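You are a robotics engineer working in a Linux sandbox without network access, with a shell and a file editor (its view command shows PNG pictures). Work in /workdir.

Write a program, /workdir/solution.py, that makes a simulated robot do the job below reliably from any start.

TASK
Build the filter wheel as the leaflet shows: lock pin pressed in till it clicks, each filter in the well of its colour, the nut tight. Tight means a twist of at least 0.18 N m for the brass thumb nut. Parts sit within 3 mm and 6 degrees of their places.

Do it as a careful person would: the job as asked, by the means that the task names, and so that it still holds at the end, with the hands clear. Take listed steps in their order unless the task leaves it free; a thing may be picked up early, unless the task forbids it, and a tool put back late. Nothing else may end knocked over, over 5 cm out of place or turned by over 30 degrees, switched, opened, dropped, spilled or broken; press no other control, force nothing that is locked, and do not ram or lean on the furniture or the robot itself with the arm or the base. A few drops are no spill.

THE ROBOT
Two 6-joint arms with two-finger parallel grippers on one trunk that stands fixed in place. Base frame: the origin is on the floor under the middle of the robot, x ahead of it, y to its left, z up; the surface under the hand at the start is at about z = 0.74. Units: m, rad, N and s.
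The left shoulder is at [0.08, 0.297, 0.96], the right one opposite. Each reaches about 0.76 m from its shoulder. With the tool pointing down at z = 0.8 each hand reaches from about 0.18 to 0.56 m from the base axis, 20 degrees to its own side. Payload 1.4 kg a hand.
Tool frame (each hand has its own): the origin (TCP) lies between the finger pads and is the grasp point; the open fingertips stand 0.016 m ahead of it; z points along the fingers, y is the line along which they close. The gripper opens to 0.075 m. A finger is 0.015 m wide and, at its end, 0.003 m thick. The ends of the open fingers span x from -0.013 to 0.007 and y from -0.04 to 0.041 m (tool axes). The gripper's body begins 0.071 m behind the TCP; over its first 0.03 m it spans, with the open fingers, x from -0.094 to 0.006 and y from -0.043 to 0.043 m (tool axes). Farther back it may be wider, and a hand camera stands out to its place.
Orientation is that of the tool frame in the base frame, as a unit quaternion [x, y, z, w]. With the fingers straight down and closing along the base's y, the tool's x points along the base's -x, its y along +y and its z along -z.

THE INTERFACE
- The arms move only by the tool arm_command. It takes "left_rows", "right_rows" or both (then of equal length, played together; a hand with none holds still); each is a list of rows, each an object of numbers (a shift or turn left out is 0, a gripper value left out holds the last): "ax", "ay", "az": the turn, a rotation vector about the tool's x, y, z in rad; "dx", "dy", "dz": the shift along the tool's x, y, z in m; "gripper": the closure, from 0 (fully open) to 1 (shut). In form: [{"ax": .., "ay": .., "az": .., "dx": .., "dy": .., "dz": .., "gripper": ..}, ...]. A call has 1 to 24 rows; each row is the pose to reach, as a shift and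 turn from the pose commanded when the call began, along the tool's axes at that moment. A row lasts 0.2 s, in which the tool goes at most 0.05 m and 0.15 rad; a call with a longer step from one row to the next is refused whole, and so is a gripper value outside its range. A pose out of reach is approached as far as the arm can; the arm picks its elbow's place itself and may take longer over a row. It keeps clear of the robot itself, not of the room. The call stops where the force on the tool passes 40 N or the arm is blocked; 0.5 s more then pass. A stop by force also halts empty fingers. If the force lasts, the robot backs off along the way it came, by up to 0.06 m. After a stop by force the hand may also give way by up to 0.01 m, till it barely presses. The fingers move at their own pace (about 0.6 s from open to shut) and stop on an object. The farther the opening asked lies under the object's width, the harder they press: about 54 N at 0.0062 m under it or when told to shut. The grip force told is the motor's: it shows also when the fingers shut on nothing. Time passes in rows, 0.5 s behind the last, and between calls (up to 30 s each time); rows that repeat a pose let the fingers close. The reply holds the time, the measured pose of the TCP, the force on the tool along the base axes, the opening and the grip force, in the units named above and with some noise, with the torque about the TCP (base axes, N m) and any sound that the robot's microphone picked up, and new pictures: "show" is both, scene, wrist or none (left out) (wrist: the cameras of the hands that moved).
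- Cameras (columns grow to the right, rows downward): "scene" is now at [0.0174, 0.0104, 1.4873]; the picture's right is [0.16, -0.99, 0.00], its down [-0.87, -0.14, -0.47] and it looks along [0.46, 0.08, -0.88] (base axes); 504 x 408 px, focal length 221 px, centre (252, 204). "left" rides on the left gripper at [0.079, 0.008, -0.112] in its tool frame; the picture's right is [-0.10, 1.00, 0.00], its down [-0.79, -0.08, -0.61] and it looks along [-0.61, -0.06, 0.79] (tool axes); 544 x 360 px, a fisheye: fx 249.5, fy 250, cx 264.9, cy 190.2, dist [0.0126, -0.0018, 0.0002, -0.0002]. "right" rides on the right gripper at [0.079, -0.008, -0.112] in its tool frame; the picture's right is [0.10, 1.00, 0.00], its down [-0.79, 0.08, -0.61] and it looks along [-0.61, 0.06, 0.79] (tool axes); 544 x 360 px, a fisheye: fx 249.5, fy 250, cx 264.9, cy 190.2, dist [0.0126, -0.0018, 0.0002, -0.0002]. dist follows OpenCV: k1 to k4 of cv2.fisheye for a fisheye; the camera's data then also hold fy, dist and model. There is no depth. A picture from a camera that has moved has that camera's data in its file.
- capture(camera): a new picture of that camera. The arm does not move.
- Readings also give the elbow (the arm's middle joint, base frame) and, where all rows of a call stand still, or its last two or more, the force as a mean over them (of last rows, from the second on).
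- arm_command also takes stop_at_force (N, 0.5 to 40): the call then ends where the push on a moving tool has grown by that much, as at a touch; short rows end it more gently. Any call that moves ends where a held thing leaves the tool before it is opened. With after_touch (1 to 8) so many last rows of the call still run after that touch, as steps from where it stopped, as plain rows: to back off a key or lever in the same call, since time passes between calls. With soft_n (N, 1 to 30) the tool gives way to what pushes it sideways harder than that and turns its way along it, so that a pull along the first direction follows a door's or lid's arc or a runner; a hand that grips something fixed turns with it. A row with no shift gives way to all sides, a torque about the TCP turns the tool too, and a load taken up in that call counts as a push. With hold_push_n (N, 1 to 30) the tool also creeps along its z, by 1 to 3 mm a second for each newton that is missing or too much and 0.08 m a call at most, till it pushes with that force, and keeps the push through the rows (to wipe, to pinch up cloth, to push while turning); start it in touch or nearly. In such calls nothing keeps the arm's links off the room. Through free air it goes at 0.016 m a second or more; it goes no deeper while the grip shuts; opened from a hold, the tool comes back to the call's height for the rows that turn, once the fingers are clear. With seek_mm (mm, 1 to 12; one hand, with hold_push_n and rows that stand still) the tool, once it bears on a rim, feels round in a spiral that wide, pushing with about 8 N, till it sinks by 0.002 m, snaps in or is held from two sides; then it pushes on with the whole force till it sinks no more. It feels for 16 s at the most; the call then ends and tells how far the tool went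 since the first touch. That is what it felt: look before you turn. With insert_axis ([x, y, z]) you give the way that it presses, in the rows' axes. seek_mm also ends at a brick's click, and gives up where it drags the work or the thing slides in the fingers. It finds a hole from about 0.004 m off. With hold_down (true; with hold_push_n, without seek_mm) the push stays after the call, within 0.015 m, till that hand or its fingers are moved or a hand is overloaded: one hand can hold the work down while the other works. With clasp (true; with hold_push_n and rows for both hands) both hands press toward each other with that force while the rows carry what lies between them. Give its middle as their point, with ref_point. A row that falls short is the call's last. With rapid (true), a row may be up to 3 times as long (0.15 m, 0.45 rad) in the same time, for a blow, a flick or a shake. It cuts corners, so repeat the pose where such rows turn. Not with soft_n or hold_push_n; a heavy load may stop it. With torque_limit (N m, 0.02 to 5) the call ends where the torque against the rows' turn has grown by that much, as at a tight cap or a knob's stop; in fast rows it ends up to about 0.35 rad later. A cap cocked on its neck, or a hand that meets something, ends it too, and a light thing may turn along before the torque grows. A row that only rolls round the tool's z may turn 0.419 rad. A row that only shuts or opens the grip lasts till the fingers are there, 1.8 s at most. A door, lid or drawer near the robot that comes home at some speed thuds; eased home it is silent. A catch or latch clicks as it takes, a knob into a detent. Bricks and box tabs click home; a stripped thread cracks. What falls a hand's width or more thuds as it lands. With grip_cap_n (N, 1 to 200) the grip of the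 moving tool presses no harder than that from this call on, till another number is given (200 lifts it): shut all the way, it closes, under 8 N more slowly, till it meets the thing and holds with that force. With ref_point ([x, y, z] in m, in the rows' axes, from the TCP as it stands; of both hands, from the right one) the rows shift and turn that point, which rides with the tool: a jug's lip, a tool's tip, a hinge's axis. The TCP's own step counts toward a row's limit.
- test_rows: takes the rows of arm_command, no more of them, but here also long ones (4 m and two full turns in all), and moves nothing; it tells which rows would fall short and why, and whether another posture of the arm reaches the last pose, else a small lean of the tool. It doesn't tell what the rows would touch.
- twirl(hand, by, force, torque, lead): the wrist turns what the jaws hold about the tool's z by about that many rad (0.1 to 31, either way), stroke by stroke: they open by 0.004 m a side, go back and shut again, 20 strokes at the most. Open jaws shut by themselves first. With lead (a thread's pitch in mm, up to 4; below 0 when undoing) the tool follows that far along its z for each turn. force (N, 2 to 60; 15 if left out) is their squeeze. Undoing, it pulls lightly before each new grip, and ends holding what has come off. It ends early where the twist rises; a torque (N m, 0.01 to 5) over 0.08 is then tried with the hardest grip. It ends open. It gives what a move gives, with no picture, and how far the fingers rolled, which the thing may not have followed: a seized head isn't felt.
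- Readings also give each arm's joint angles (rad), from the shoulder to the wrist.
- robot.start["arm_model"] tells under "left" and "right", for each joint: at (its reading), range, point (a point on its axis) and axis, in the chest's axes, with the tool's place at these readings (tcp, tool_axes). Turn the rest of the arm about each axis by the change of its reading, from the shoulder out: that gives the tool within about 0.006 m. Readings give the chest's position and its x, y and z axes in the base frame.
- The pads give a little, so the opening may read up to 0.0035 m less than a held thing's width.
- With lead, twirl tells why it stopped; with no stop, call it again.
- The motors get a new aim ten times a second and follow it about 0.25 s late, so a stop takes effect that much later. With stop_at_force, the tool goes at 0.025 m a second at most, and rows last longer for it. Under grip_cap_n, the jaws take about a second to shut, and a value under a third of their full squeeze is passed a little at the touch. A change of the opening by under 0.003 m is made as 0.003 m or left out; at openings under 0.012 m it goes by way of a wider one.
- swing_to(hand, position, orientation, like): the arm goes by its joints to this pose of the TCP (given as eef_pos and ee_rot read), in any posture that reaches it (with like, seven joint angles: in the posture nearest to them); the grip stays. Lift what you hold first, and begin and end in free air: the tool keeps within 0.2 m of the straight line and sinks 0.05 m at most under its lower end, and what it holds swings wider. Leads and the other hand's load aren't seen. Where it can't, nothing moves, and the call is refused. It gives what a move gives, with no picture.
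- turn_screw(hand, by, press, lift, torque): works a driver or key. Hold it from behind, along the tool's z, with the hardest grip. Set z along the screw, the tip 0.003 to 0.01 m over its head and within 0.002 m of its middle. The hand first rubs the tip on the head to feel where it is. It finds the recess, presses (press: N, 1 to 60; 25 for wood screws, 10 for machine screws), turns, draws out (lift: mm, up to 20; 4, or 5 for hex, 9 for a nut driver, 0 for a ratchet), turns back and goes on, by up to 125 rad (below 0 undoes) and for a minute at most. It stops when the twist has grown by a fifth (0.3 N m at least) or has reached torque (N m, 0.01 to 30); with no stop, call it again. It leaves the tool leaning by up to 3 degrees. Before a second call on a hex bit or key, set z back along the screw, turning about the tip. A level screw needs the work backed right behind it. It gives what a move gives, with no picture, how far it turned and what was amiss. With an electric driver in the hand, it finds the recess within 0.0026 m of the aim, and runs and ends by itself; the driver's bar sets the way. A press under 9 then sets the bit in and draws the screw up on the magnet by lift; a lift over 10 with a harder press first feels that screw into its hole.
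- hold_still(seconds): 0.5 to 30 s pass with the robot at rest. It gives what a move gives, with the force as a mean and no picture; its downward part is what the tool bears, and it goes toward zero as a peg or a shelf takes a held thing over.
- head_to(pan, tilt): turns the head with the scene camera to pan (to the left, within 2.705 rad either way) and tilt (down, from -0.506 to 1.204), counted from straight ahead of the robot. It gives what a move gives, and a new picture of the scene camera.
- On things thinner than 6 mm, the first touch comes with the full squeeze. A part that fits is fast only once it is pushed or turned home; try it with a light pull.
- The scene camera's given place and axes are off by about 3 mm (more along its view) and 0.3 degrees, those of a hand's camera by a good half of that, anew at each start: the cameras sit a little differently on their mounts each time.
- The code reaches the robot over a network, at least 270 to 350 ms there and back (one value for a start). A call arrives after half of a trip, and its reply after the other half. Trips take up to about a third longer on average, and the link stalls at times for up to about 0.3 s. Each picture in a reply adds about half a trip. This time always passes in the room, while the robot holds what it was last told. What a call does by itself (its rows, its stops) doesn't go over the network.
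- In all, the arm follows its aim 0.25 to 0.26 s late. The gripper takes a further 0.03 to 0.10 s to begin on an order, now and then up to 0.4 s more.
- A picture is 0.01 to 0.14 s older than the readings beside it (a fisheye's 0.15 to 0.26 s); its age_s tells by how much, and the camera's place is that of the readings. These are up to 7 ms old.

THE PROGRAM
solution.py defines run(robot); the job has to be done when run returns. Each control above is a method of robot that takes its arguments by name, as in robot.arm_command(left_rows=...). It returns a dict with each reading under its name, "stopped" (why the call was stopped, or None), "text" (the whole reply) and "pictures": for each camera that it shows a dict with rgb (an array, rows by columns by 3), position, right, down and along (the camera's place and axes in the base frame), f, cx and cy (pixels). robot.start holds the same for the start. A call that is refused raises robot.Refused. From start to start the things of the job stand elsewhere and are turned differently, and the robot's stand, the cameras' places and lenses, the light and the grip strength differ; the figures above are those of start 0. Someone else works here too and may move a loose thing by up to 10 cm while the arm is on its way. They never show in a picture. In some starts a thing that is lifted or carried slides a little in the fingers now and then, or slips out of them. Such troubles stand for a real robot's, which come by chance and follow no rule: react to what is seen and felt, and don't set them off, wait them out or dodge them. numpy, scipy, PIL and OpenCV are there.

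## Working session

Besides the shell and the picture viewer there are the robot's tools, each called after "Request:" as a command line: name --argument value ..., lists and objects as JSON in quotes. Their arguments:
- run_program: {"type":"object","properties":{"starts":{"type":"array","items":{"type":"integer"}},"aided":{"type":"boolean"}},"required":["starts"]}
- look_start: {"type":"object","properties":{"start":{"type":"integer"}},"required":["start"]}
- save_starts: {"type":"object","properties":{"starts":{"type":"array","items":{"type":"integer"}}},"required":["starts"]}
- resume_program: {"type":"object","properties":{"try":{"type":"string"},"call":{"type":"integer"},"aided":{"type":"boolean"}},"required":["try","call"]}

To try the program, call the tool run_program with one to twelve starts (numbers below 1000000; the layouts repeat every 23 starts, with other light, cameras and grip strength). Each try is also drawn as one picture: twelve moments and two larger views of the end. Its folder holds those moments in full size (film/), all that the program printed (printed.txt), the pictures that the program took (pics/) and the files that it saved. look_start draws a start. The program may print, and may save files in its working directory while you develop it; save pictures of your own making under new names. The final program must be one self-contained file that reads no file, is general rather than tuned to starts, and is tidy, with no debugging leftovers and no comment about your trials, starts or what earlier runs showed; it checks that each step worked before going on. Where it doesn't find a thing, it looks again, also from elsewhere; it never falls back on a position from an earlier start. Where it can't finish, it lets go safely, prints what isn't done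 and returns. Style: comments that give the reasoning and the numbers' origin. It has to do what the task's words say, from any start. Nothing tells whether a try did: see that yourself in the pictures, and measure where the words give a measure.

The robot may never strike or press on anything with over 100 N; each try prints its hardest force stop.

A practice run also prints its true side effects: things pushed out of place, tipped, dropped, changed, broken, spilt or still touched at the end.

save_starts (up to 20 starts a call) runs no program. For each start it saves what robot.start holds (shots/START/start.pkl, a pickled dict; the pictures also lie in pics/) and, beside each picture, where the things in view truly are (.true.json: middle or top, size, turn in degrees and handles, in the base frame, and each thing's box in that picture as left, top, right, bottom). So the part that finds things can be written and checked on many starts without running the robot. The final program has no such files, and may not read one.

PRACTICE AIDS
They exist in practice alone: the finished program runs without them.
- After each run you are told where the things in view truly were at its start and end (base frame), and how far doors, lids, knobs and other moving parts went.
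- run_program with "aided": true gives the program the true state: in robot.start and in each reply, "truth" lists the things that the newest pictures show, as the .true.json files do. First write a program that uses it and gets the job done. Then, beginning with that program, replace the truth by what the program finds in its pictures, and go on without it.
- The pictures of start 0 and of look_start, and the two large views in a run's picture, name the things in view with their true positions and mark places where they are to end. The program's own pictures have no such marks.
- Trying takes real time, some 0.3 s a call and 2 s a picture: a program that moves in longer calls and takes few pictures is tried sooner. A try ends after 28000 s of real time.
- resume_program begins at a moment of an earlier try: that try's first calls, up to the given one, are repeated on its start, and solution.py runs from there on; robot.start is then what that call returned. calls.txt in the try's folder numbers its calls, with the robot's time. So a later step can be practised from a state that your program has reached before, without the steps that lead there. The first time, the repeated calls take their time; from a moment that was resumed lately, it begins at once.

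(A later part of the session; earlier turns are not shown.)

```bash
cd /workdir; ls; wc -l src/*.py; cat src/f_job.py
```

```text
L
build.sh
dev
pics
runs
shots
solution.py
src
start0
tmp
tools_view.py
   171 src/a_geom.py
   218 src/b_shapes.py
   686 src/c_vision.py
   197 src/d_arm.py
   216 src/e_plan.py
   563 src/f_job.py
  2051 total


# ---------------------------------------------------------------- the job

# Where each part's underside belongs, in the lamp's axes, and the heights above that (mm) at which
# it has to pass a rim: the stud's end at 104 mm, the spindle's shoulder and the turret's hub at 86,
# the window's rim, the tab, and the wells' rings.
SEATS = {'collar': (38 * MM * EZ, (66, 48)),
         'diffuser': (WINDOW, (3,)),
         'turret': (52 * MM * EZ, (52, 34)),
         'pin': (SOCKET + 3.5 * MM * EZ, (14.5,)),
         **{name: (well + 56.2 * MM * EZ, (4.8,)) for name, well in WELLS.items()},
         'keeper': (72 * MM * EZ, (14,)),
         'washer': (87 * MM * EZ, (17,)),
         'nut': (102.5 * MM * EZ, (1.5,))}      # where it meets the thread
THREAD = 5.5 * MM       # from there down to the washer
# The leaflet's order, in stages: each is looked over before the next one covers it.
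STAGES = [('collar', 'diffuser'), ('turret', 'pin', *WELLS), ('keeper', 'washer', 'nut')]
# The lead-ins take a part from about 2 mm off. If it stays on a rim, it is tried that far aside.
DODGES = [np.zeros(3)] * 2 + [polar(2 * MM, angle * DEG) for angle in (0, 180, 90, 270)]
# The pin meets the socket 10 mm above its seat. A light push sets it against the catch, at 5 mm.
SET_PUSH, SET_HEIGHT = 14, 8 * MM


class Job:
    def __init__(self, robot):
        self.robot, self.world = robot, World(robot.start)
        self.arms = [Arm(robot, self.world, side) for side in ('left', 'right')]
        self.arm, self.parts = self.arms[0], self.world.parts
        self.lamp, self.done = self.parts['lamp'], set()

    def use(self, arm):
        """One arm works at a time; the other waits at its side."""
        for other in self.arms:
            if other is not arm and not other.held:
                self.arm = other
                other.park()
        self.arm = arm or next((other for other in self.arms if other.held), self.arm)
        return arm

    # ------------------------------------------------------------ finding things

    def overview(self):
        self.use(None)
        return self.world.head_view(self.robot.head_to(pan=0.15, tilt=1.0)['pictures']['scene'])

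    def peer(self, point, distance, aside=0.0):
        """Look at a point with the nearer hand's camera, or the loaded one's; None if out of reach."""
        arms = [arm for arm in self.arms if arm.held] or self.arms
        for arm in sorted(arms, key=lambda arm: np.linalg.norm(point - arm.chain.shoulder)):
            pose = arm.vantage(point, distance, aside)
            if pose:
                self.use(arm).travel(*pose, opening=None if arm.held else 0.075, look=True)
                return arm.view
        return None

    def lookouts(self, near):
        """(view, centre, reach) for a search: around a point, then with the head, then all over."""
        top, edge = self.world.table.pose()[0][2], self.parts['floor'].pose()[0][0]
        if near is not None:
            near = np.r_[near[:2], top]
            yield self.peer(near, 0.33), near, 0.13
        yield self.overview(), np.array([0.55, 0.1, top]), np.array([0.55 - edge, 0.6])
        for y, x in itertools.product((0.5, 0.28, 0.06, -0.16, -0.38), (edge + 0.1, edge + 0.32)):
            yield self.peer(np.array([x, y, top]), 0.33), np.array([x, y, top]), 0.13

    def locate(self, part):
        """Search for a part, and make sure of each find from close by."""
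        self.done.discard(part.name)
        near = part.pose()[0] if part.known else None
        if part.known and part.name in SEATS and np.linalg.norm(self.offset(part)[:2]) < 0.03:
            if self.over_seat(part):
                return
        part.known, tried = False, []
        for view, centre, reach in self.lookouts(near):
            finds = self.world.search(view, part, centre, reach) if view else []
            for find in finds[:4]:
                if find.score > 0.42 and all(np.linalg.norm((find.place - old)[:2]) > 0.025 for old in tried):
                    tried.append(find.place)
                    if self.inspect(part, find):
                        return
        raise Trouble(f'the {part.name} is nowhere to be seen')

    def over_seat(self, part):
        """A part lost over its seat may have dropped into it, or hang on the way there."""
        part.known = False
        view = self.peer(self.seat(part).middle, 0.2)
        if view is None:
            return False
        self.confirm(self.lamp)

        def shown(up):
            self.fix(part, up)
            return self.world.shows(view, part)

        heights = np.arange(-THREAD * (part.name == 'nut'), SEATS[part.name][1][0] * MM, 1.5 * MM)
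        shown(max(heights, key=shown))
        self.world.belief.loosen(part.slot, part.loose)
        self.world.observe(view)
        return self.evident(view, part)

    def inspect(self, part, find):
        """Have a close look at a find. Tells whether the part's place is known after that."""
        world, distance = self.world, 0.2 + part.span
        world.lay(part, *find[1:])
        point = part.point(part.middle)
        view = self.peer(point, distance)
        part.known = False
        finds = world.search(view, part, point, 0.04) if view else []
        if not finds or finds[0].score < 0.45:
            return False
        world.lay(part, *finds[0][1:])
        world.observe(view)
        if world.shows(view, part) < 0.55:
            part.known = False
            return False
        name = world.identify(view, part)
        if name != part.name:
            world.exchange(part, self.parts[name])
            return part.known
        if part.name == 'pin':
            world.face_pin(view)
        if finds[0].tilt or finds[0].place[2]:      # one view leaves its height or its axis in doubt
            for aside in (0.7, -0.7):
                self.peer(part.point(part.middle), distance, aside)
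        return True

    def refresh(self):
        """Other things may have been moved, too: find them anew, to keep clear of them."""
        view = self.overview()
        for name, agreement in self.world.observe(view).items():
            if agreement < 0.4 and self.parts[name].parent is self.world.table and name != 'lamp':
                self.parts[name].known = False
        self.world.survey(view)

    def confirm(self, part):
        # A thing as large as the lamp still agrees by half when it is 2 cm off.
        if self.arm.seen.get(part.name, 1) < (0.62 if part is self.lamp else 0.45):
            raise Lost(part)

    def mistaken(self, part, name):
        if name != part.name:
            self.world.exchange(part, self.parts[name])
            raise Trouble(f'that is the {name}, not the {part.name}')

    # ------------------------------------------------------------ carrying a part

    def seat(self, part, push=0):
        place, waistline = SEATS[part.name][0], waist(part.name)
        return Rest(self.lamp.point(place + waistline), 0.0, YAWS, waistline[2] - GRIPS[part.name].clear, push)

    def offset(self, part):
        """From its seat to the part, in the lamp's axes."""
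        return (part.point(waist(part.name)) - self.seat(part).middle) @ self.lamp.pose()[1]

    def down(self, part):
        miss = self.offset(part)
        return np.linalg.norm(miss[:2]) < 2.6 * MM and miss[2] < (SET_HEIGHT if part.name == 'pin' else 2.2 * MM)

    def placed(self, part):
        return part.parent is self.lamp and self.down(part)

    def evident(self, view, part):
        # The diffuser changes little: it turns a round yellow window into a round white one.
        return self.world.shows(view, part) > (0.1 if part.name == 'diffuser' else 0.3)

    def seated(self, part):
        return self.placed(part) and self.evident(self.arm.view, part)

    def fix(self, part, up=0.0):
        """A seated part is one with the lamp from now on; only the turret's turn matters."""
        spin = heading(self.lamp.pose()[1].T @ part.pose()[1][:, 0])
        part.loose, part.known = spreads(1, 1, 1, 2), True
        part.put(self.lamp, SEATS[part.name][0] + up * EZ, rot(spin * EZ), spreads(0.3, 0.3, 0.2, 1))

    def clamp(self, part, stand):
        """Bring the open fingers to the pose that stand() gives, and shut them on the part."""
        arm = self.arm
        arm.send(arm.easing(*stand()), look=True)
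        miss = stand()[0] - arm.hand.pose()[0]
        if np.linalg.norm(miss) > 2 * MM:
            arm.send(arm.easing(*stand()))
            if np.linalg.norm(stand()[0] - arm.hand.pose()[0]) > PLAY:
                arm.failed.append(stand())
                raise Lost(part)
        arm.stay(opening=0)
        # The pads give by up to 3.5 mm.
        if not -4.5 * MM < arm.hand.opening - GRIPS[part.name].width < 1.5 * MM:
            if part.name == 'collar' and -3 * MM < arm.hand.opening - GRIPS['nut'].width < 0:
                self.mistaken(part, 'nut')
            raise Lost(part)
        self.world.grasp(part, arm.hand)
        arm.held = part

    def grip(self, part, leg):
        """Come down on a part, looking on the way whether it is still there."""
        arm, name = self.use(leg.arm), part.name

        def stand(up=0.0):
            axis, yaw = part.pose()[1][:, 2], leg.start_yaw
            if len(leg.start.yaws) == 1:
                yaw = heading(-axis * leg.start.tilt)
            p, R = tool_pose(leg.hold, part.point(waist(name)), axis_of(yaw, leg.start.tilt), yaw)
            return p + up * EZ, R

        arm.travel(*stand(0.06), opening=GRIPS[name].width + 2 * PLAY, look=True)
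        self.confirm(part)
        self.mistaken(part, self.world.identify(arm.view, part))
        if np.linalg.norm(part.point(waist(name)) - leg.start.middle) > 15 * MM:
            raise Trouble(f'the {name} needs another grip')
        arm.send(arm.line(*stand(0.025)), look=True)
        self.confirm(part)
        self.clamp(part, stand)
        arm.stay(look=True)

    def hold(self):
        """The held part's middle and axis in the tool's axes."""
        p, R = self.arm.held.local()
        return p + R @ waist(self.arm.held.name), R[:, 2]

    def lower(self, rows, p, R, force=2.5):
        """After these rows go on down to a pose, and bear on what is there. The joints keep
        shaking on the way, or their friction would lead the hand off the straight line."""
        arm = self.arm
        end = arm.pushing(arm.joints(p, R), -force * EZ)
        count = 5 + int(np.linalg.norm(arm.chain.forward(end)[0] - arm.chain.forward(rows[-1])[0]) / 0.008)
        descent = np.linspace(rows[-1], end, count + 1)[1:]
        descent[:-1] += 1.5 * np.outer((-1) ** np.arange(count - 1), Chain.STICK)
        arm.send(rows + list(descent), look=True)

    def push(self, force):
        """Push the held part down and slacken again, all in one call: a soft arm that is left far
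        behind its aim counts as blocked. Tells whether something snapped."""
        arm = self.arm
        peak = arm.pushing(arm.hand.q, -force * EZ)
        arm.send([*np.linspace(arm.aim, peak, 10)[1:], peak, peak, *np.linspace(peak, arm.aim, 10)], look=True)
        return 'snap' in arm.told

    def release(self):
        """Slacken first: a tense arm would jump when the jaws open."""
        arm = self.arm
        arm.send(arm.paced([arm.hand.q], 0.02))
        part = arm.let_go()
        arm.stay(opening=GRIPS[part.name].width + 2 * PLAY)
        return part

    def set_down(self, rest, yaw):
        """Put the held part on the table."""
        arm, part = self.arm, self.arm.held

        def over(up):
            return tool_pose(self.hold(), rest.middle + up * EZ, axis_of(yaw, rest.tilt), yaw)

        arm.travel(*over(0.025), look=True)
        self.lower(arm.easing(*over(3 * MM)), *over(0), force=1.5)
        self.release()
        place = part.point(waist(part.name)) * [1, 1, 0]
        self.world.lay(part, place, heading(part.pose()[1][:, 0]) if rest.tilt == 0 else yaw, rest.tilt)
        # A part on its side would roll far at a touch: it comes to rest between the fingers first.
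        arm.stay(opening=GRIPS[part.name].width + 4 * PLAY if rest.tilt else None, look=True)
        arm.rise(0.05, look=True)

    def put_away(self):
        """Put the held part on a free spot, in whichever way the present grip allows."""
        arm, name = self.arm, self.arm.held.name
        planner, options = Planner([arm], arm.held), []
        for spot in itertools.islice(planner.spots(arm.hand.pose()[0]), 12):
            for tilt in (90, -90) if name == 'pin' else (0, 90, -90, 180):
                rest = Rest(spot + underside(name, abs(tilt) * DEG) * EZ, tilt * DEG, YAWS, 0)
                stance = planner.stance(arm, self.hold(), rest)
                options += [(stance[0] - abs(tilt) / 90, rest, stance[1])] if stance else []
        if not options:
            raise Trouble(f'there is no place to put the {name} down')
        self.set_down(*max(options, key=lambda option: option[0])[1:])

    def insert(self, part, yaw):
        """Thread the held part past each rim on the way to its seat."""
        arm, gates = self.arm, np.array(SEATS[part.name][1]) * MM

        def over(up, aside=np.zeros(3)):
            return tool_pose(self.hold(), self.seat(part).middle + up * EZ + aside, EZ, yaw)

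        arm.travel(*over(gates[0] + 0.022), look=True)
        self.confirm(self.lamp)
        for gate in gates:
            for dodge in DODGES:
                arm.send(arm.easing(*over(gate + 9 * MM, dodge)), look=True)
                self.confirm(self.lamp)
                self.lower(arm.easing(*over(gate + 0.5 * MM, dodge)), *over(max(gate - 6 * MM, 0), dodge))
                miss = self.offset(part)
                if miss[2] < max(gate - 2.4 * MM, 2.2 * MM) and np.linalg.norm(miss[:2]) < 5 * MM:
                    break
            else:
                arm.failed.append(over(0))
                raise Trouble(f'the {part.name} stays on a rim')
        if part.name == 'pin':
            # The turret turns along with the pin, so the socket can only be missed along that arc.
            for dodge in np.outer((0, 0, 1.5, -1.5, 3, -3, 0), self.lamp.pose()[1][:, 1] * MM):
                self.lower(arm.easing(*over(12 * MM, dodge)), *over(6 * MM, dodge))
                self.push(SET_PUSH)
                if self.offset(part)[2] < SET_HEIGHT:
                    return
            raise Trouble('the pin misses the socket')
        if gates[-1] > 6 * MM:
            self.lower(arm.line(*over(2 * MM), stride=0.008), *over(0))
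        if self.offset(part)[2] > 2.2 * MM:     # cocked on the spindle, perhaps
            self.push(6)
        if self.offset(part)[2] > 2.2 * MM:
            arm.failed.append(over(0))
            raise Trouble(f'the {part.name} does not go down')

    def leave(self, up=0.0):
        """Let go of a part on the lamp, and see that it stays there."""
        part = self.release()
        self.fix(part, up)
        self.arm.rise(0.045, look=True)
        if not self.seated(part):
            raise Lost(part)
        self.fix(part, up)

    def slide(self, part, way, force=6):
        """Draw a part over the table with a fingertip on its top."""
        arm, R, shift = way
        tip = R @ lowest(hull(0), R)
        self.use(arm).travel(crown(part) - tip + 0.05 * EZ, R, opening=0.06, look=True)
        self.confirm(part)
        arm.send(arm.line(crown(part) - tip + 0.025 * EZ, R), look=True)
        self.confirm(part)
        arm.stay(opening=0)
        before = crown(part)
        p = before - tip
        self.lower(arm.easing(p + 3 * MM * EZ, R), p, R, force)
        arm.send(arm.paced([arm.pushing(q, -force * EZ) for q in arm.straight((p, R), (p + shift, R))], 0.006))
        # The part has come all the way, or the fingertip has skidded off it.
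        way = (arm.hand.pose()[0] - p) * [1, 1, 0]
        arm.rise(0.04)
        part.known = False
        arm.stay(opening=0.06, look=True)
        part.known, origin = True, part.p

        def shown(share):
            part.p = origin + share * way
            return self.world.shows(arm.view, part)

        shown(max(np.linspace(0, 1.1, 23), key=shown))
        self.world.belief.loosen(part.slot, part.loose)
        arm.seen = self.world.observe(arm.view)
        if np.linalg.norm(crown(part) - before) < np.linalg.norm(shift) / 3:
            arm.failed.append((before, R))
        self.confirm(part)

    def bring(self, part):
        """Take a part one leg of its way to its seat."""
        is_pin = part.name == 'pin'
        if is_pin and part.pose()[1][2, 2] < 0.5 and self.peer(part.point(part.middle), 0.2):
            self.confirm(part)
            self.world.face_pin(self.arm.view)
        planner, seat = Planner(self.arms, part), self.seat(part, SET_PUSH * is_pin)
        leg = planner.route(seat) or planner.route(seat, brush=2.5 * MM)
        if leg is None:
            way = planner.slide(seat)
            if way is None:
                print(f'No hand gets at the {part.name}.')
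                raise Lost(part)
            self.slide(part, way)
            return
        self.grip(part, leg)
        self.arm.rise(0.03, look=True)
        if leg.end is seat:
            self.insert(part, leg.end_yaw)
            self.leave(self.offset(part)[2] * is_pin)
        else:
            self.set_down(leg.end, leg.end_yaw)

    # ------------------------------------------------------------ working on a seated part

    def lock_pin(self):
        """Take the pin anew, from as straight above as can be: a leaning hand is too soft for the
        push. Push harder and harder, till it clicks."""
        pin = self.parts['pin']
        rest = self.seat(pin, 35)._replace(middle=pin.point(waist('pin')))
        leg = Planner(self.arms, pin).leg([rest], [rest], upright=3)
        if leg is None:
            raise Trouble('no hand can press the pin')
        self.grip(pin, leg)
        for force in range(19, 50, 5):
            # It only gets past the catch by clicking, should that have gone unheard.
            if self.push(force) or self.offset(pin)[2] < 1.2 * MM:
                self.push(force)        # the click comes a little short of the stop
                self.leave()
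                return
        self.leave(self.offset(pin)[2])
        raise Trouble('the pin does not click')

    def turner(self, part):
        """Hover over a part on the spindle. Gives the range of yaw in which the hand can turn it,
        and the hand's pose as a function of the yaw and the part's height over its seat."""
        arm, hold, low, high = Planner(self.arms, part).sweep(self.seat(part))
        self.use(arm)
        return low, high, lambda yaw, up: tool_pose(hold, self.seat(part).middle + up * EZ, EZ, yaw)

    def arc(self, stand, up, first, last, stride):
        yaws = np.linspace(first, last, 2 + int(abs(last - first) / 0.1))[1:]
        return self.arm.paced([self.arm.joints(*stand(yaw, up)) for yaw in yaws], stride)

    def align_turret(self):
        """Turn the turret by its hub till the tab's hole is over the socket: 0.4 degrees is 0.6 mm."""
        turret = self.parts['turret']

        def miss():
            return -heading(self.lamp.pose()[1].T @ turret.pose()[1][:, 0])

        for _ in range(8):
            if abs(miss()) < 0.4 * DEG:
                return
            low, high, stand = self.turner(turret)
            arm, turn = self.arm, np.clip(miss(), low - high + 0.1, high - low - 0.1)
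            yaw, last = (low + high - turn) / 2, abs(turn - miss()) < 1e-6
            arm.travel(*stand(yaw, 0.03), opening=GRIPS['turret'].width + 2 * PLAY, look=True)
            self.confirm(self.lamp)
            self.clamp(turret, lambda: stand(yaw, 0))
            for _ in range(4):
                arm.send(self.arc(stand, 0, yaw, yaw + turn, 0.025), look=True)
                yaw, turn = yaw + turn, miss()
                if not last or abs(turn) < 0.2 * DEG or abs(turn) > 0.1:
                    break
            self.fix(self.release())
            arm.rise(0.04, look=True)
        raise Trouble('the tab does not come over the socket')

    def tighten_nut(self):
        """Run the nut down, stroke by stroke, and tighten it.

        The wrist's friction reads as up to 0.1 N m, so a reading of 0.28 proves the 0.18 asked for.
        The aim is a reading of 0.36; at about 0.5 the pads would slip on the knurl."""
        nut = self.parts['nut']
        low, high, stand = self.turner(nut)
        arm, turned, middle = self.arm, 0.0, (low + high) / 2
        arm.travel(*stand(high, 0.03), opening=GRIPS['nut'].width + 2 * PLAY, look=True)
        self.confirm(self.lamp)

        def twist():
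            return arm.reply[arm.side + '_ft_torque'][2]

        # The thread has a pitch of 1 mm, so 5.5 turns are expected.
        while turned < 9 * 2 * np.pi:
            up = self.offset(nut)[2]
            self.clamp(nut, lambda: stand(high, up))
            stride = 0.02 if up < 1.5 * MM - THREAD else 0.04
            arm.send(self.arc(stand, up, high, low + 0.3 * (high - low > 1), stride), torque_limit=0.2)
            yaw, most = middle + wrap(heading(arm.hand.pose()[1][:, 1]) - np.pi / 2 - middle), twist()
            for _ in range(8 if most > 0.13 or arm.reply['stopped'] else 0):
                if most > 0.36 or yaw < low:
                    break
                arm.send(self.arc(stand, up, yaw, yaw - 4 * DEG, 0.02))
                yaw, most = yaw - 4 * DEG, max(most, twist())
            turned += high - yaw
            self.release()
            self.fix(nut, max(up - (high - yaw) / (2 * np.pi) * MM, -THREAD))
            if most > 0.28:
                arm.rise(0.045, look=True)
                return
            arm.send(self.arc(stand, up, yaw, high, 0.04))
        raise Trouble('the nut does not get tight')

    # ------------------------------------------------------------ the whole

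    def advance(self, part):
        """Do the next thing that this part needs."""
        for needed in (self.lamp, part):
            if not needed.known:
                self.locate(needed)
        if not self.placed(part):
            if part.name == 'pin':
                self.align_turret()
            self.bring(part)
            return
        if part.name == 'pin':
            self.lock_pin()
        if part.name == 'nut':
            self.tighten_nut()
        self.done.add(part.name)

    def look_over(self, parts):
        for aside in (0, 0.7, -0.7):
            if parts and self.peer(self.lamp.point(60 * MM * EZ), 0.24, aside):
                self.confirm(self.lamp)
                parts = [part for part in parts if not self.seated(part)]
        if parts:
            raise Lost(parts[0])

    def withdraw(self):
        """Slacken the arm, and take the hand up from whatever it touches. A part in its seat stays."""
        arm = self.arm
        if arm.parked:
            return
        if arm.held and self.lamp.known and self.down(arm.held):
            part = self.release()
            self.fix(part, self.offset(part)[2] * (part.name in ('pin', 'nut')))
        arm.send(arm.paced([arm.hand.q], 0.02))
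        if not arm.held and arm.reply[arm.side + '_finger_force'] > 3:
            arm.stay(opening=arm.hand.opening + 2 * PLAY)
        arm.rise(0.04, look=True)

    def recover(self, trouble):
        """After a mishap: get the hand free and empty, and find what has gone astray."""
        lost = trouble.part if isinstance(trouble, Lost) else None
        self.withdraw()
        if lost is self.lamp:
            self.locate(lost)
        if self.arm.held:
            self.put_away()
        if lost and lost is not self.lamp:
            self.locate(lost)
        self.refresh()

    def build(self):
        self.world.survey(self.overview())
        for stage in STAGES:
            self.complete([self.parts[name] for name in stage])
        self.use(None)

    def complete(self, parts):
        """Work on the first part that is not done, till all are; a part gets up to 16 steps."""
        trouble, steps = None, Counter()
        while True:
            part = next((part for part in parts if part.name not in self.done), None)
            steps[part] += 1
            if steps[part] > 16:
                raise Trouble(str(trouble or 'it takes too many steps'))
            try:
                if trouble:
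                    self.recover(trouble)
                    trouble = None
                elif part:
                    self.advance(part)
                else:
                    return self.look_over(parts)
            except (Trouble, self.robot.Refused) as error:
                trouble = error
                print('Setback:', error)

    def give_up(self):
        """Leave with the hands empty and clear, as far as that can be done."""
        def unload():
            if self.arm.held:
                self.put_away()

        for step in (self.withdraw, unload, lambda: self.use(None)):
            try:
                step()
            except (Trouble, self.robot.Refused) as error:
                print('Setback:', error)


def run(robot):
    job = Job(robot)
    try:
        job.build()
        print('The filter wheel is built.')
    except (Trouble, robot.Refused) as error:
        job.give_up()
        print(f'Stopped: {error}. Not done:', ', '.join(name for name in SEATS if name not in job.done))
```

```bash
cd /workdir; cat src/a_geom.py src/d_arm.py
```

```text
import itertools
from collections import Counter, namedtuple

import cv2
import numpy as np
from scipy.optimize import linear_sum_assignment
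from scipy.spatial.transform import Rotation

MM = 1e-3
DEG = np.pi / 180
TABLE = 0.74
EX, EY, EZ = np.eye(3)
DOWN = np.diag([-1.0, 1.0, -1.0])       # fingers straight down, closing along the base's y


class Trouble(Exception):
    """A step did not work out."""


class Lost(Trouble):
    """A part is not where it was believed to be."""

    def __init__(self, part):
        super().__init__(f'the {part.name} is not where it was')
        self.part = part


# ---------------------------------------------------------------- geometry

def rot(vector):
    return cv2.Rodrigues(np.asarray(vector, float))[0]


def rotvec(R):
    return Rotation.from_matrix(R).as_rotvec()


def unit(v):
    return v / (np.linalg.norm(v, axis=-1, keepdims=True) + 1e-12)


def skew(v):
    return np.array([[0, -v[2], v[1]], [v[2], 0, -v[0]], [-v[1], v[0], 0]])


def wrap(angle):
    return (angle + np.pi) % (2 * np.pi) - np.pi


def heading(v):
    return np.arctan2(v[1], v[0])


def pitch(v):
    return np.arctan2(v[0], v[2])


def polar(radius, angle, z=0.0):
    return np.array([radius * np.cos(angle), radius * np.sin(angle), z])


def attitude(yaw, lean):
    """Tool axes for fingers that lean from the vertical toward the direction yaw.

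    With a positive lean the hand's camera is on the low side."""
    return rot(yaw * EZ) @ rot(-lean * EY) @ DOWN


class Lens:
    """Pinhole or OpenCV fisheye projection, in the camera's axes."""

    def __init__(self, picture):
        self.f = np.array([picture['f'], picture.get('fy', picture['f'])], float)
        self.centre = np.array([picture['cx'], picture['cy']], float)
        self.bend = None if picture.get('dist') is None else [*picture['dist'][::-1], 1.0]

    def project(self, points):
        if self.bend is None:
            return points[..., :2] / np.maximum(points[..., 2:], MM) * self.f + self.centre
        off = np.linalg.norm(points[..., :2], axis=-1, keepdims=True) + 1e-12
        angle = np.arctan2(off, points[..., 2:])
        return points[..., :2] * angle * np.polyval(self.bend, angle ** 2) / off * self.f + self.centre

    def rays(self, pixels):
        flat = (pixels - self.centre) / self.f
        off = np.linalg.norm(flat, axis=-1, keepdims=True) + 1e-12
        if self.bend is None:
            angle = np.arctan(off)
        else:
            angle = off
            for _ in range(3):
                angle = off / np.polyval(self.bend, angle ** 2)
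        return np.concatenate([flat / off * np.sin(angle), np.cos(angle)], -1)


class Chain:
    """Kinematics of one arm, from robot.start['arm_model']."""

    JOINTS = [0, 1, 3, 4, 5, 6]         # the third of the seven readings is no real joint
    BEND = 0.36     # with a straighter elbow its friction would read as the 40 N that stop a call
    FOLD = 2.75     # with a sharper elbow the hand may meet the upper arm
    # Measured on the arms: each joint's stiffness in N m/rad, and how far its aim must lead before
    # it breaks loose, in rad, signed so that a shake of all of them barely moves the tool.
    STIFF = np.array([40, 80, 80, 10, 10, 8])
    STICK = np.array([4, 12, -12, 8, 5, 5]) * 1e-3

    def __init__(self, start, side):
        model = start['arm_model'][side]
        origin, axes = np.array(start['chest position']), np.array(start['chest axes']).T
        self.home = np.array(model['at'])[self.JOINTS]
        self.low, self.high = np.array(model['range'])[self.JOINTS].T
        self.high[2] = self.FOLD
        self.points = np.array(model['point'])[self.JOINTS] @ axes.T + origin
        self.axes = unit(np.array(model['axis'])[self.JOINTS] @ axes.T)
        self.tcp = axes @ model['tcp'] + origin
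        self.tool = Rotation.from_matrix(axes @ np.array(model['tool_axes']).T).as_matrix()
        self.shoulder = self.points[0]
        rest = self.home.copy()
        rest[0] -= heading(np.cross(self.axes[1], EZ)) / self.axes[0, 2]
        rest[4] -= np.arcsin(self.axes[5] @ self.axes[3]) / (np.cross(self.axes[4], self.axes[5]) @ self.axes[3])
        rest[5] = 0
        p, R, J, points = self.forward(rest)
        axes = J[3:].T
        wrist = points[5] + axes[5] * (axes[5] @ (points[4] - points[5]))
        self.rest = rest, R, axes, points, wrist, R.T @ (wrist - p)

    def forward(self, q):
        """Tool place, tool axes, 6 x 6 Jacobian, and a point on each joint's axis."""
        R, shift = np.eye(3), np.zeros(3)
        axes, points = np.empty((6, 3)), np.empty((6, 3))
        for i in range(6):
            axes[i], points[i] = R @ self.axes[i], R @ self.points[i] + shift
            R = R @ rot(self.axes[i] * (q[i] - self.home[i]))
            shift = points[i] - R @ self.points[i]
        p = R @ self.tcp + shift
        return p, R @ self.tool, np.hstack([np.cross(axes, p - points), axes]).T, points

    def inverse(self, p, R, bend=BEND):
        """Joint angles, elbow up, for a tool pose, and their margin: how far they are from a stop
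        in rad, or from the end of the reach in dm; negative if the pose is out of reach.

        The arm is a base turn, three pitch joints in one plane, and a yaw and a roll joint whose
        axes meet. All is reckoned from a rest pose that has that plane along the base's x."""
        rest, tool, axes, points, wrist, in_tool = self.rest
        target = p + R @ in_tool - self.shoulder
        back = rot(-heading(target) * EZ)
        turn = back @ R @ tool.T
        roll_axis = turn @ axes[5]
        swivel = np.arcsin(np.clip(roll_axis[1] / np.cross(axes[4], axes[5])[1], -1, 1))
        dip = wrap(pitch(roll_axis) - pitch(axes[5]))
        roll = cv2.Rodrigues(rot(-swivel * axes[4]) @ rot(-dip * EY) @ turn)[0].ravel() @ axes[5]
        span = back @ target + self.shoulder - rot(dip * EY) @ (wrist - points[3]) - points[1]
        upper, fore = points[2] - points[1], points[3] - points[2]
        a, b, c = (np.hypot(v[0], v[2]) for v in (upper, fore, span))
        spare = np.sqrt(a * a + b * b + 2 * a * b * np.cos(bend)) - c
        c += min(spare, 0)
        lift, drop = np.arccos(np.clip([(a * a + c * c - b * b) / (2 * a * c),
                                        (b * b + c * c - a * a) / (2 * b * c)], -1, 1))
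        first, second = pitch(span) - lift - pitch(upper), pitch(span) + drop - pitch(fore)
        q = rest + [heading(target) * axes[0, 2], first, second - first, dip - second, swivel, roll]
        return q, min(10 * spare, np.min(q - self.low), np.min(self.high - q))

    def loads(self, q):
        """Each joint's torque from 1 kg at the elbow, at the wrist and in the hand, in N m."""
        p, R, J, points = self.forward(q)
        torque = np.zeros(6)
        for place, carriers in ((points[2], 2), (points[3], 3), (p + R @ [-0.04, 0, -0.13], 6)):
            moments = np.cross(place - points[:carriers], -9.81 * EZ)
            torque[:carriers] += np.sum(J[3:, :carriers].T * moments, axis=1)
        return torque



# ---------------------------------------------------------------- moving an arm

def hull(opening):
    """Spheres (x, y, z, radius) that trace the outside of a hand, in the tool's axes."""
    half, spheres = opening / 2 / MM, []
    for z in (16.8, 13.8, 8, 1, -6, -14, -23, -33, -45, -57):
        thick = max(5.7 - 0.176 * z, 3.1 - 0.412 * z)
        back = 6 if z > 14 else 0.895 * z - 19.3
        for x in np.linspace(back, 6.6, 2 + int((6.6 - back) / 9)):
            spheres += [(x, s * y, z, 0) for s in (-1, 1) for y in (half, half + thick)]
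    # The rack that drives the fingers; the body; the camera on its bracket; the wrist.
    spheres += itertools.product((-94, -75), np.linspace(-43, 43, 7), (-54, -68), [0])
    spheres += itertools.product(np.linspace(-82, -6, 5), np.linspace(-33, 33, 4), (-83, -103), [14])
    spheres += [(x, y, z, r) for x, z, r in ((82, -114, 24), (50, -125, 22), (20, -125, 22)) for y in (-8, 8)]
    spheres += [(-44, 0, z, 55) for z in (-150, -190, -230)]
    return np.array(spheres) * MM


class Arm:
    """Drives one hand. The poses that it is given are true ones, as the belief has them."""

    def __init__(self, robot, world, side):
        self.robot, self.world, self.side = robot, world, side
        self.hand = world.hands[side]
        self.chain = self.hand.chain
        self.aim = self.hand.q.copy()       # the commanded pose, as joint angles
        self.held, self.parked, self.adrift, self.failed = None, False, False, []
        self.reply, self.told, self.view, self.seen = None, '', None, {}

    def take(self, reply):
        self.reply, self.told = reply, self.told + reply['text']
        self.hand.read(reply, None if reply['stopped'] else self.aim)
        self.adrift |= bool(reply['stopped']) or 'out of reach' in reply['text']
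        if reply['stopped']:
            self.aim = self.hand.q.copy()
        if self.held:
            if self.hand.opening < GRIPS[self.held.name].width - 6 * MM:
                raise Lost(self.let_go())
            self.world.belief.loosen(self.held.slot, 0.1 * self.held.loose)
        picture = (reply.get('pictures') or {}).get(self.side)
        if picture:
            self.view = View(picture, self.hand.camera)
            self.seen = self.world.observe(self.view)

    def let_go(self):
        """The part in the hand stays behind, about where it is now."""
        part, self.held = self.held, None
        part.loose = spreads(4, 4, 8, 4)
        part.attach(self.world.table, 0.4 * part.loose)
        return part

    def send(self, path, opening=None, look=False, **options):
        """Play a list of joint vectors, one a row. Tells whether they were played to the end."""
        # A fisheye picture is up to 0.26 s old and the arm 0.26 s late: two rows let it settle.
        path, self.parked, self.told = list(path) + [path[-1]] * 2 * look, False, ''
        for first in range(0, len(path), 24):
            p, R = self.chain.forward(self.aim)[:2]
            rows = []
            for q in path[first:first + 24]:
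                place, axes = self.chain.forward(q)[:2]
                step = np.r_[(place - p) @ R, rotvec(R.T @ axes)]
                rows.append(dict(zip(('dx', 'dy', 'dz', 'ax', 'ay', 'az'), step.tolist())))
            if opening is not None:
                rows[0]['gripper'] = float(np.clip(1 - opening / 0.075, 0, 1))
            show = {'show': 'wrist'} if look and first + 24 >= len(path) else {}
            reply = self.robot.arm_command(**{self.side + '_rows': rows}, **show, **options)
            self.aim = q
            self.take(reply)
            if reply['stopped']:
                if 'torque_limit' in options:
                    return False
                raise Trouble(reply['stopped'])
        return True

    def stay(self, opening=None, look=False):
        """Stand still; four rows give the fingers the time to move."""
        self.send([self.aim] * (1 if opening is None else 4), opening, look)

    def anchor(self):
        """In free air: after a stop the commanded pose is only roughly known, so name it outright."""
        aim = np.clip(self.hand.q, self.chain.low + 0.01, self.chain.high - 0.01)
        p, R = self.chain.forward(aim)[:2]
        reply = self.robot.swing_to(hand=self.side, position=p.tolist(), like=np.insert(aim, 2, 0).tolist(),
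                                    orientation=Rotation.from_matrix(R).as_quat().tolist())
        self.aim, self.adrift = aim, False
        self.take(reply)

    def shunned(self, p, R):
        """How often the hand has failed within about 3 cm and 20 degrees of this pose."""
        return sum(np.exp(-np.sum((p - place)[:2] ** 2) / 0.03 ** 2 - np.sum((R - axes) ** 2) / 0.5 ** 2)
                   for place, axes in self.failed)

    def lag(self):
        return np.linalg.norm(self.chain.forward(self.aim)[0] - self.chain.forward(self.hand.q)[0])

    def pushing(self, q, force):
        """The aim that makes the soft joints push with this force on something that holds them at q."""
        return q + force @ self.chain.forward(q)[2][:3] / Chain.STIFF

    def joints(self, p, R):
        """The aim for a pose, with the weight of a held part made up for."""
        q = self.hand.joints_for(p, R)[0]
        q = self.pushing(q, GRIPS[self.held.name].weight * EZ) if self.held else q
        return np.clip(q, self.chain.low + 0.01, self.chain.high - 0.01)

    def paced(self, corners, stride):
        """Rows from the aim through these joint vectors, none longer than stride. They start and
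        end slowly: after an abrupt stop the soft arm overshoots by a quarter of its last step."""
        corners = np.array([self.aim, *corners])
        poses = [self.chain.forward(q)[:2] for q in corners]
        # A row may turn three times as many rad as it may go metres.
        costs = [max(np.linalg.norm(b[0] - a[0]), np.linalg.norm(rotvec(a[1].T @ b[1])) / 3) + 1e-9
                 for a, b in zip(poses, poses[1:])]
        way, count = np.r_[0, np.cumsum(costs)], 4 + int(sum(costs) / stride) + int(min(sum(costs) / 0.03, 4))
        steps = np.minimum.reduce([np.arange(count) + 0.5, np.arange(count)[::-1] + 0.5, np.full(count, 4)])
        marks = way[-1] * np.cumsum(steps) / steps.sum()
        return list(np.array([np.interp(marks, way, column) for column in corners.T]).T)

    def straight(self, start, end):
        (p, R), turn = start, rotvec(end[1] @ start[1].T)
        count = 1 + int(max(np.linalg.norm(end[0] - p) / 0.02, np.linalg.norm(turn) / 0.08))
        return [self.joints(p + (end[0] - p) * k, rot(turn * k) @ R) for k in np.linspace(0, 1, count + 1)[1:]]

    def line(self, p, R, stride=0.025):
        return self.paced(self.straight(self.hand.pose(), (p, R)), stride)

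    def easing(self, p, R):
        """Rows that end right at a pose: a shake that dies away leaves no joint stuck short of it."""
        rows = self.line(p, R)
        rows += [rows[-1]] * 9
        return rows[:-13] + [q + 3 * Chain.STICK * (-1) ** k * (1 - k / 12) for k, q in enumerate(rows[-13:])]

    def rise(self, height, **options):
        p, R = self.hand.pose()
        self.send(self.line(p + height * EZ, R), **options)

    def bulk(self, opening):
        """Spheres around the hand and what it holds."""
        spheres = hull(opening)
        if self.held:
            p, R = self.held.local()
            rims = np.array([solid.at + polar(solid.radius, angle, z) for solid in self.held.solids
                             for z in (solid.low, solid.high) for angle in np.arange(0, 360, 30) * DEG])
            spheres = np.vstack([spheres, np.c_[p + rims @ R.T, np.zeros(len(rims))]])
        return spheres

    def travel(self, p, R, opening=None, look=False):
        """Rise, go round the shoulder, and come down. A part is carried no higher than it takes to
        clear things, so that it would not fall far; an empty hand keeps more distance."""
        world, start = self.world, self.hand.pose()
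        spheres = self.bulk(max(self.hand.opening, opening or 0))
        margin = (22 if self.held else 45) * MM
        floor = TABLE + (0.2 if not world.parts['lamp'].known else 0.03 if self.held else 0.08)
        first, last = self.joints(*start), self.joints(p, R)
        shares = np.linspace(0, 1, 2 + int(np.abs(last - first).max() / 0.04))
        places, turns = zip(*[self.hand.pose_at(first + k * (last - first)) for k in shares])
        places, apart = np.array(places), [self.held] if self.held else []
        for place, axes in zip(places, turns):
            place[2] = max(min(start[0][2], p[2]), floor - np.min(spheres[:, :3] @ axes[2] - spheres[:, 3]))
            while place[2] < TABLE + 0.3 and world.clearance(place, axes, spheres, *apart) < margin:
                place[2] += 5 * MM
        # Climb ahead of time, by 15 mm a step, and from and to the two ends.
        heights = np.r_[max(places[0, 2], start[0][2]), places[1:-1, 2], max(places[-1, 2], p[2])]
        steps = np.abs(np.arange(len(shares))[:, None] - np.arange(len(shares)))
        places[:, 2] = np.max(heights - 15 * MM * np.maximum(steps - 1, 0), axis=1)
        if places[0, 2] > start[0][2] + 4 * MM:
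            self.rise(places[0, 2] - start[0][2])
        if self.adrift:
            self.anchor()
        descend = places[-1, 2] > p[2] + 2 * MM
        self.send(self.paced([self.joints(*pose) for pose in zip(places[1:], turns[1:])], 0.035),
                  opening, look and not descend)
        if descend:
            self.send(self.line(p, R), look=look)
        if self.lag() > 35 * MM:        # friction accounts for up to 20 mm at full stretch
            self.adrift = True
            self.failed.append((p, R))
            raise Trouble('the hand falls short of its goal')

    def park(self):
        """Swing out to the arm's own side, out of the head camera's view of the table."""
        if not self.parked:
            away = 50 * DEG * np.sign(self.chain.shoulder[1])
            self.travel(self.chain.shoulder * [1, 1, 0] + polar(0.27, away, 1.0), attitude(away, 0))
            self.parked = True

    def vantage(self, point, distance, aside):
        """A pose from which the camera has a point in the middle of its picture, or None."""
        yaw = heading(point - self.chain.shoulder) + aside
        for lean, back in itertools.product(np.arange(-10, 41, 10) * DEG, (1, 1.25, 1.5)):
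            R = attitude(yaw, lean)
            p = point - R @ (self.hand.lens_at + back * distance * self.hand.lens_axes[:, 2])
            if self.hand.joints_for(p, R)[1] > 0.1 and self.world.clearance(p, R, hull(0.075)) > 0.03:
                return p, R
        return None
```

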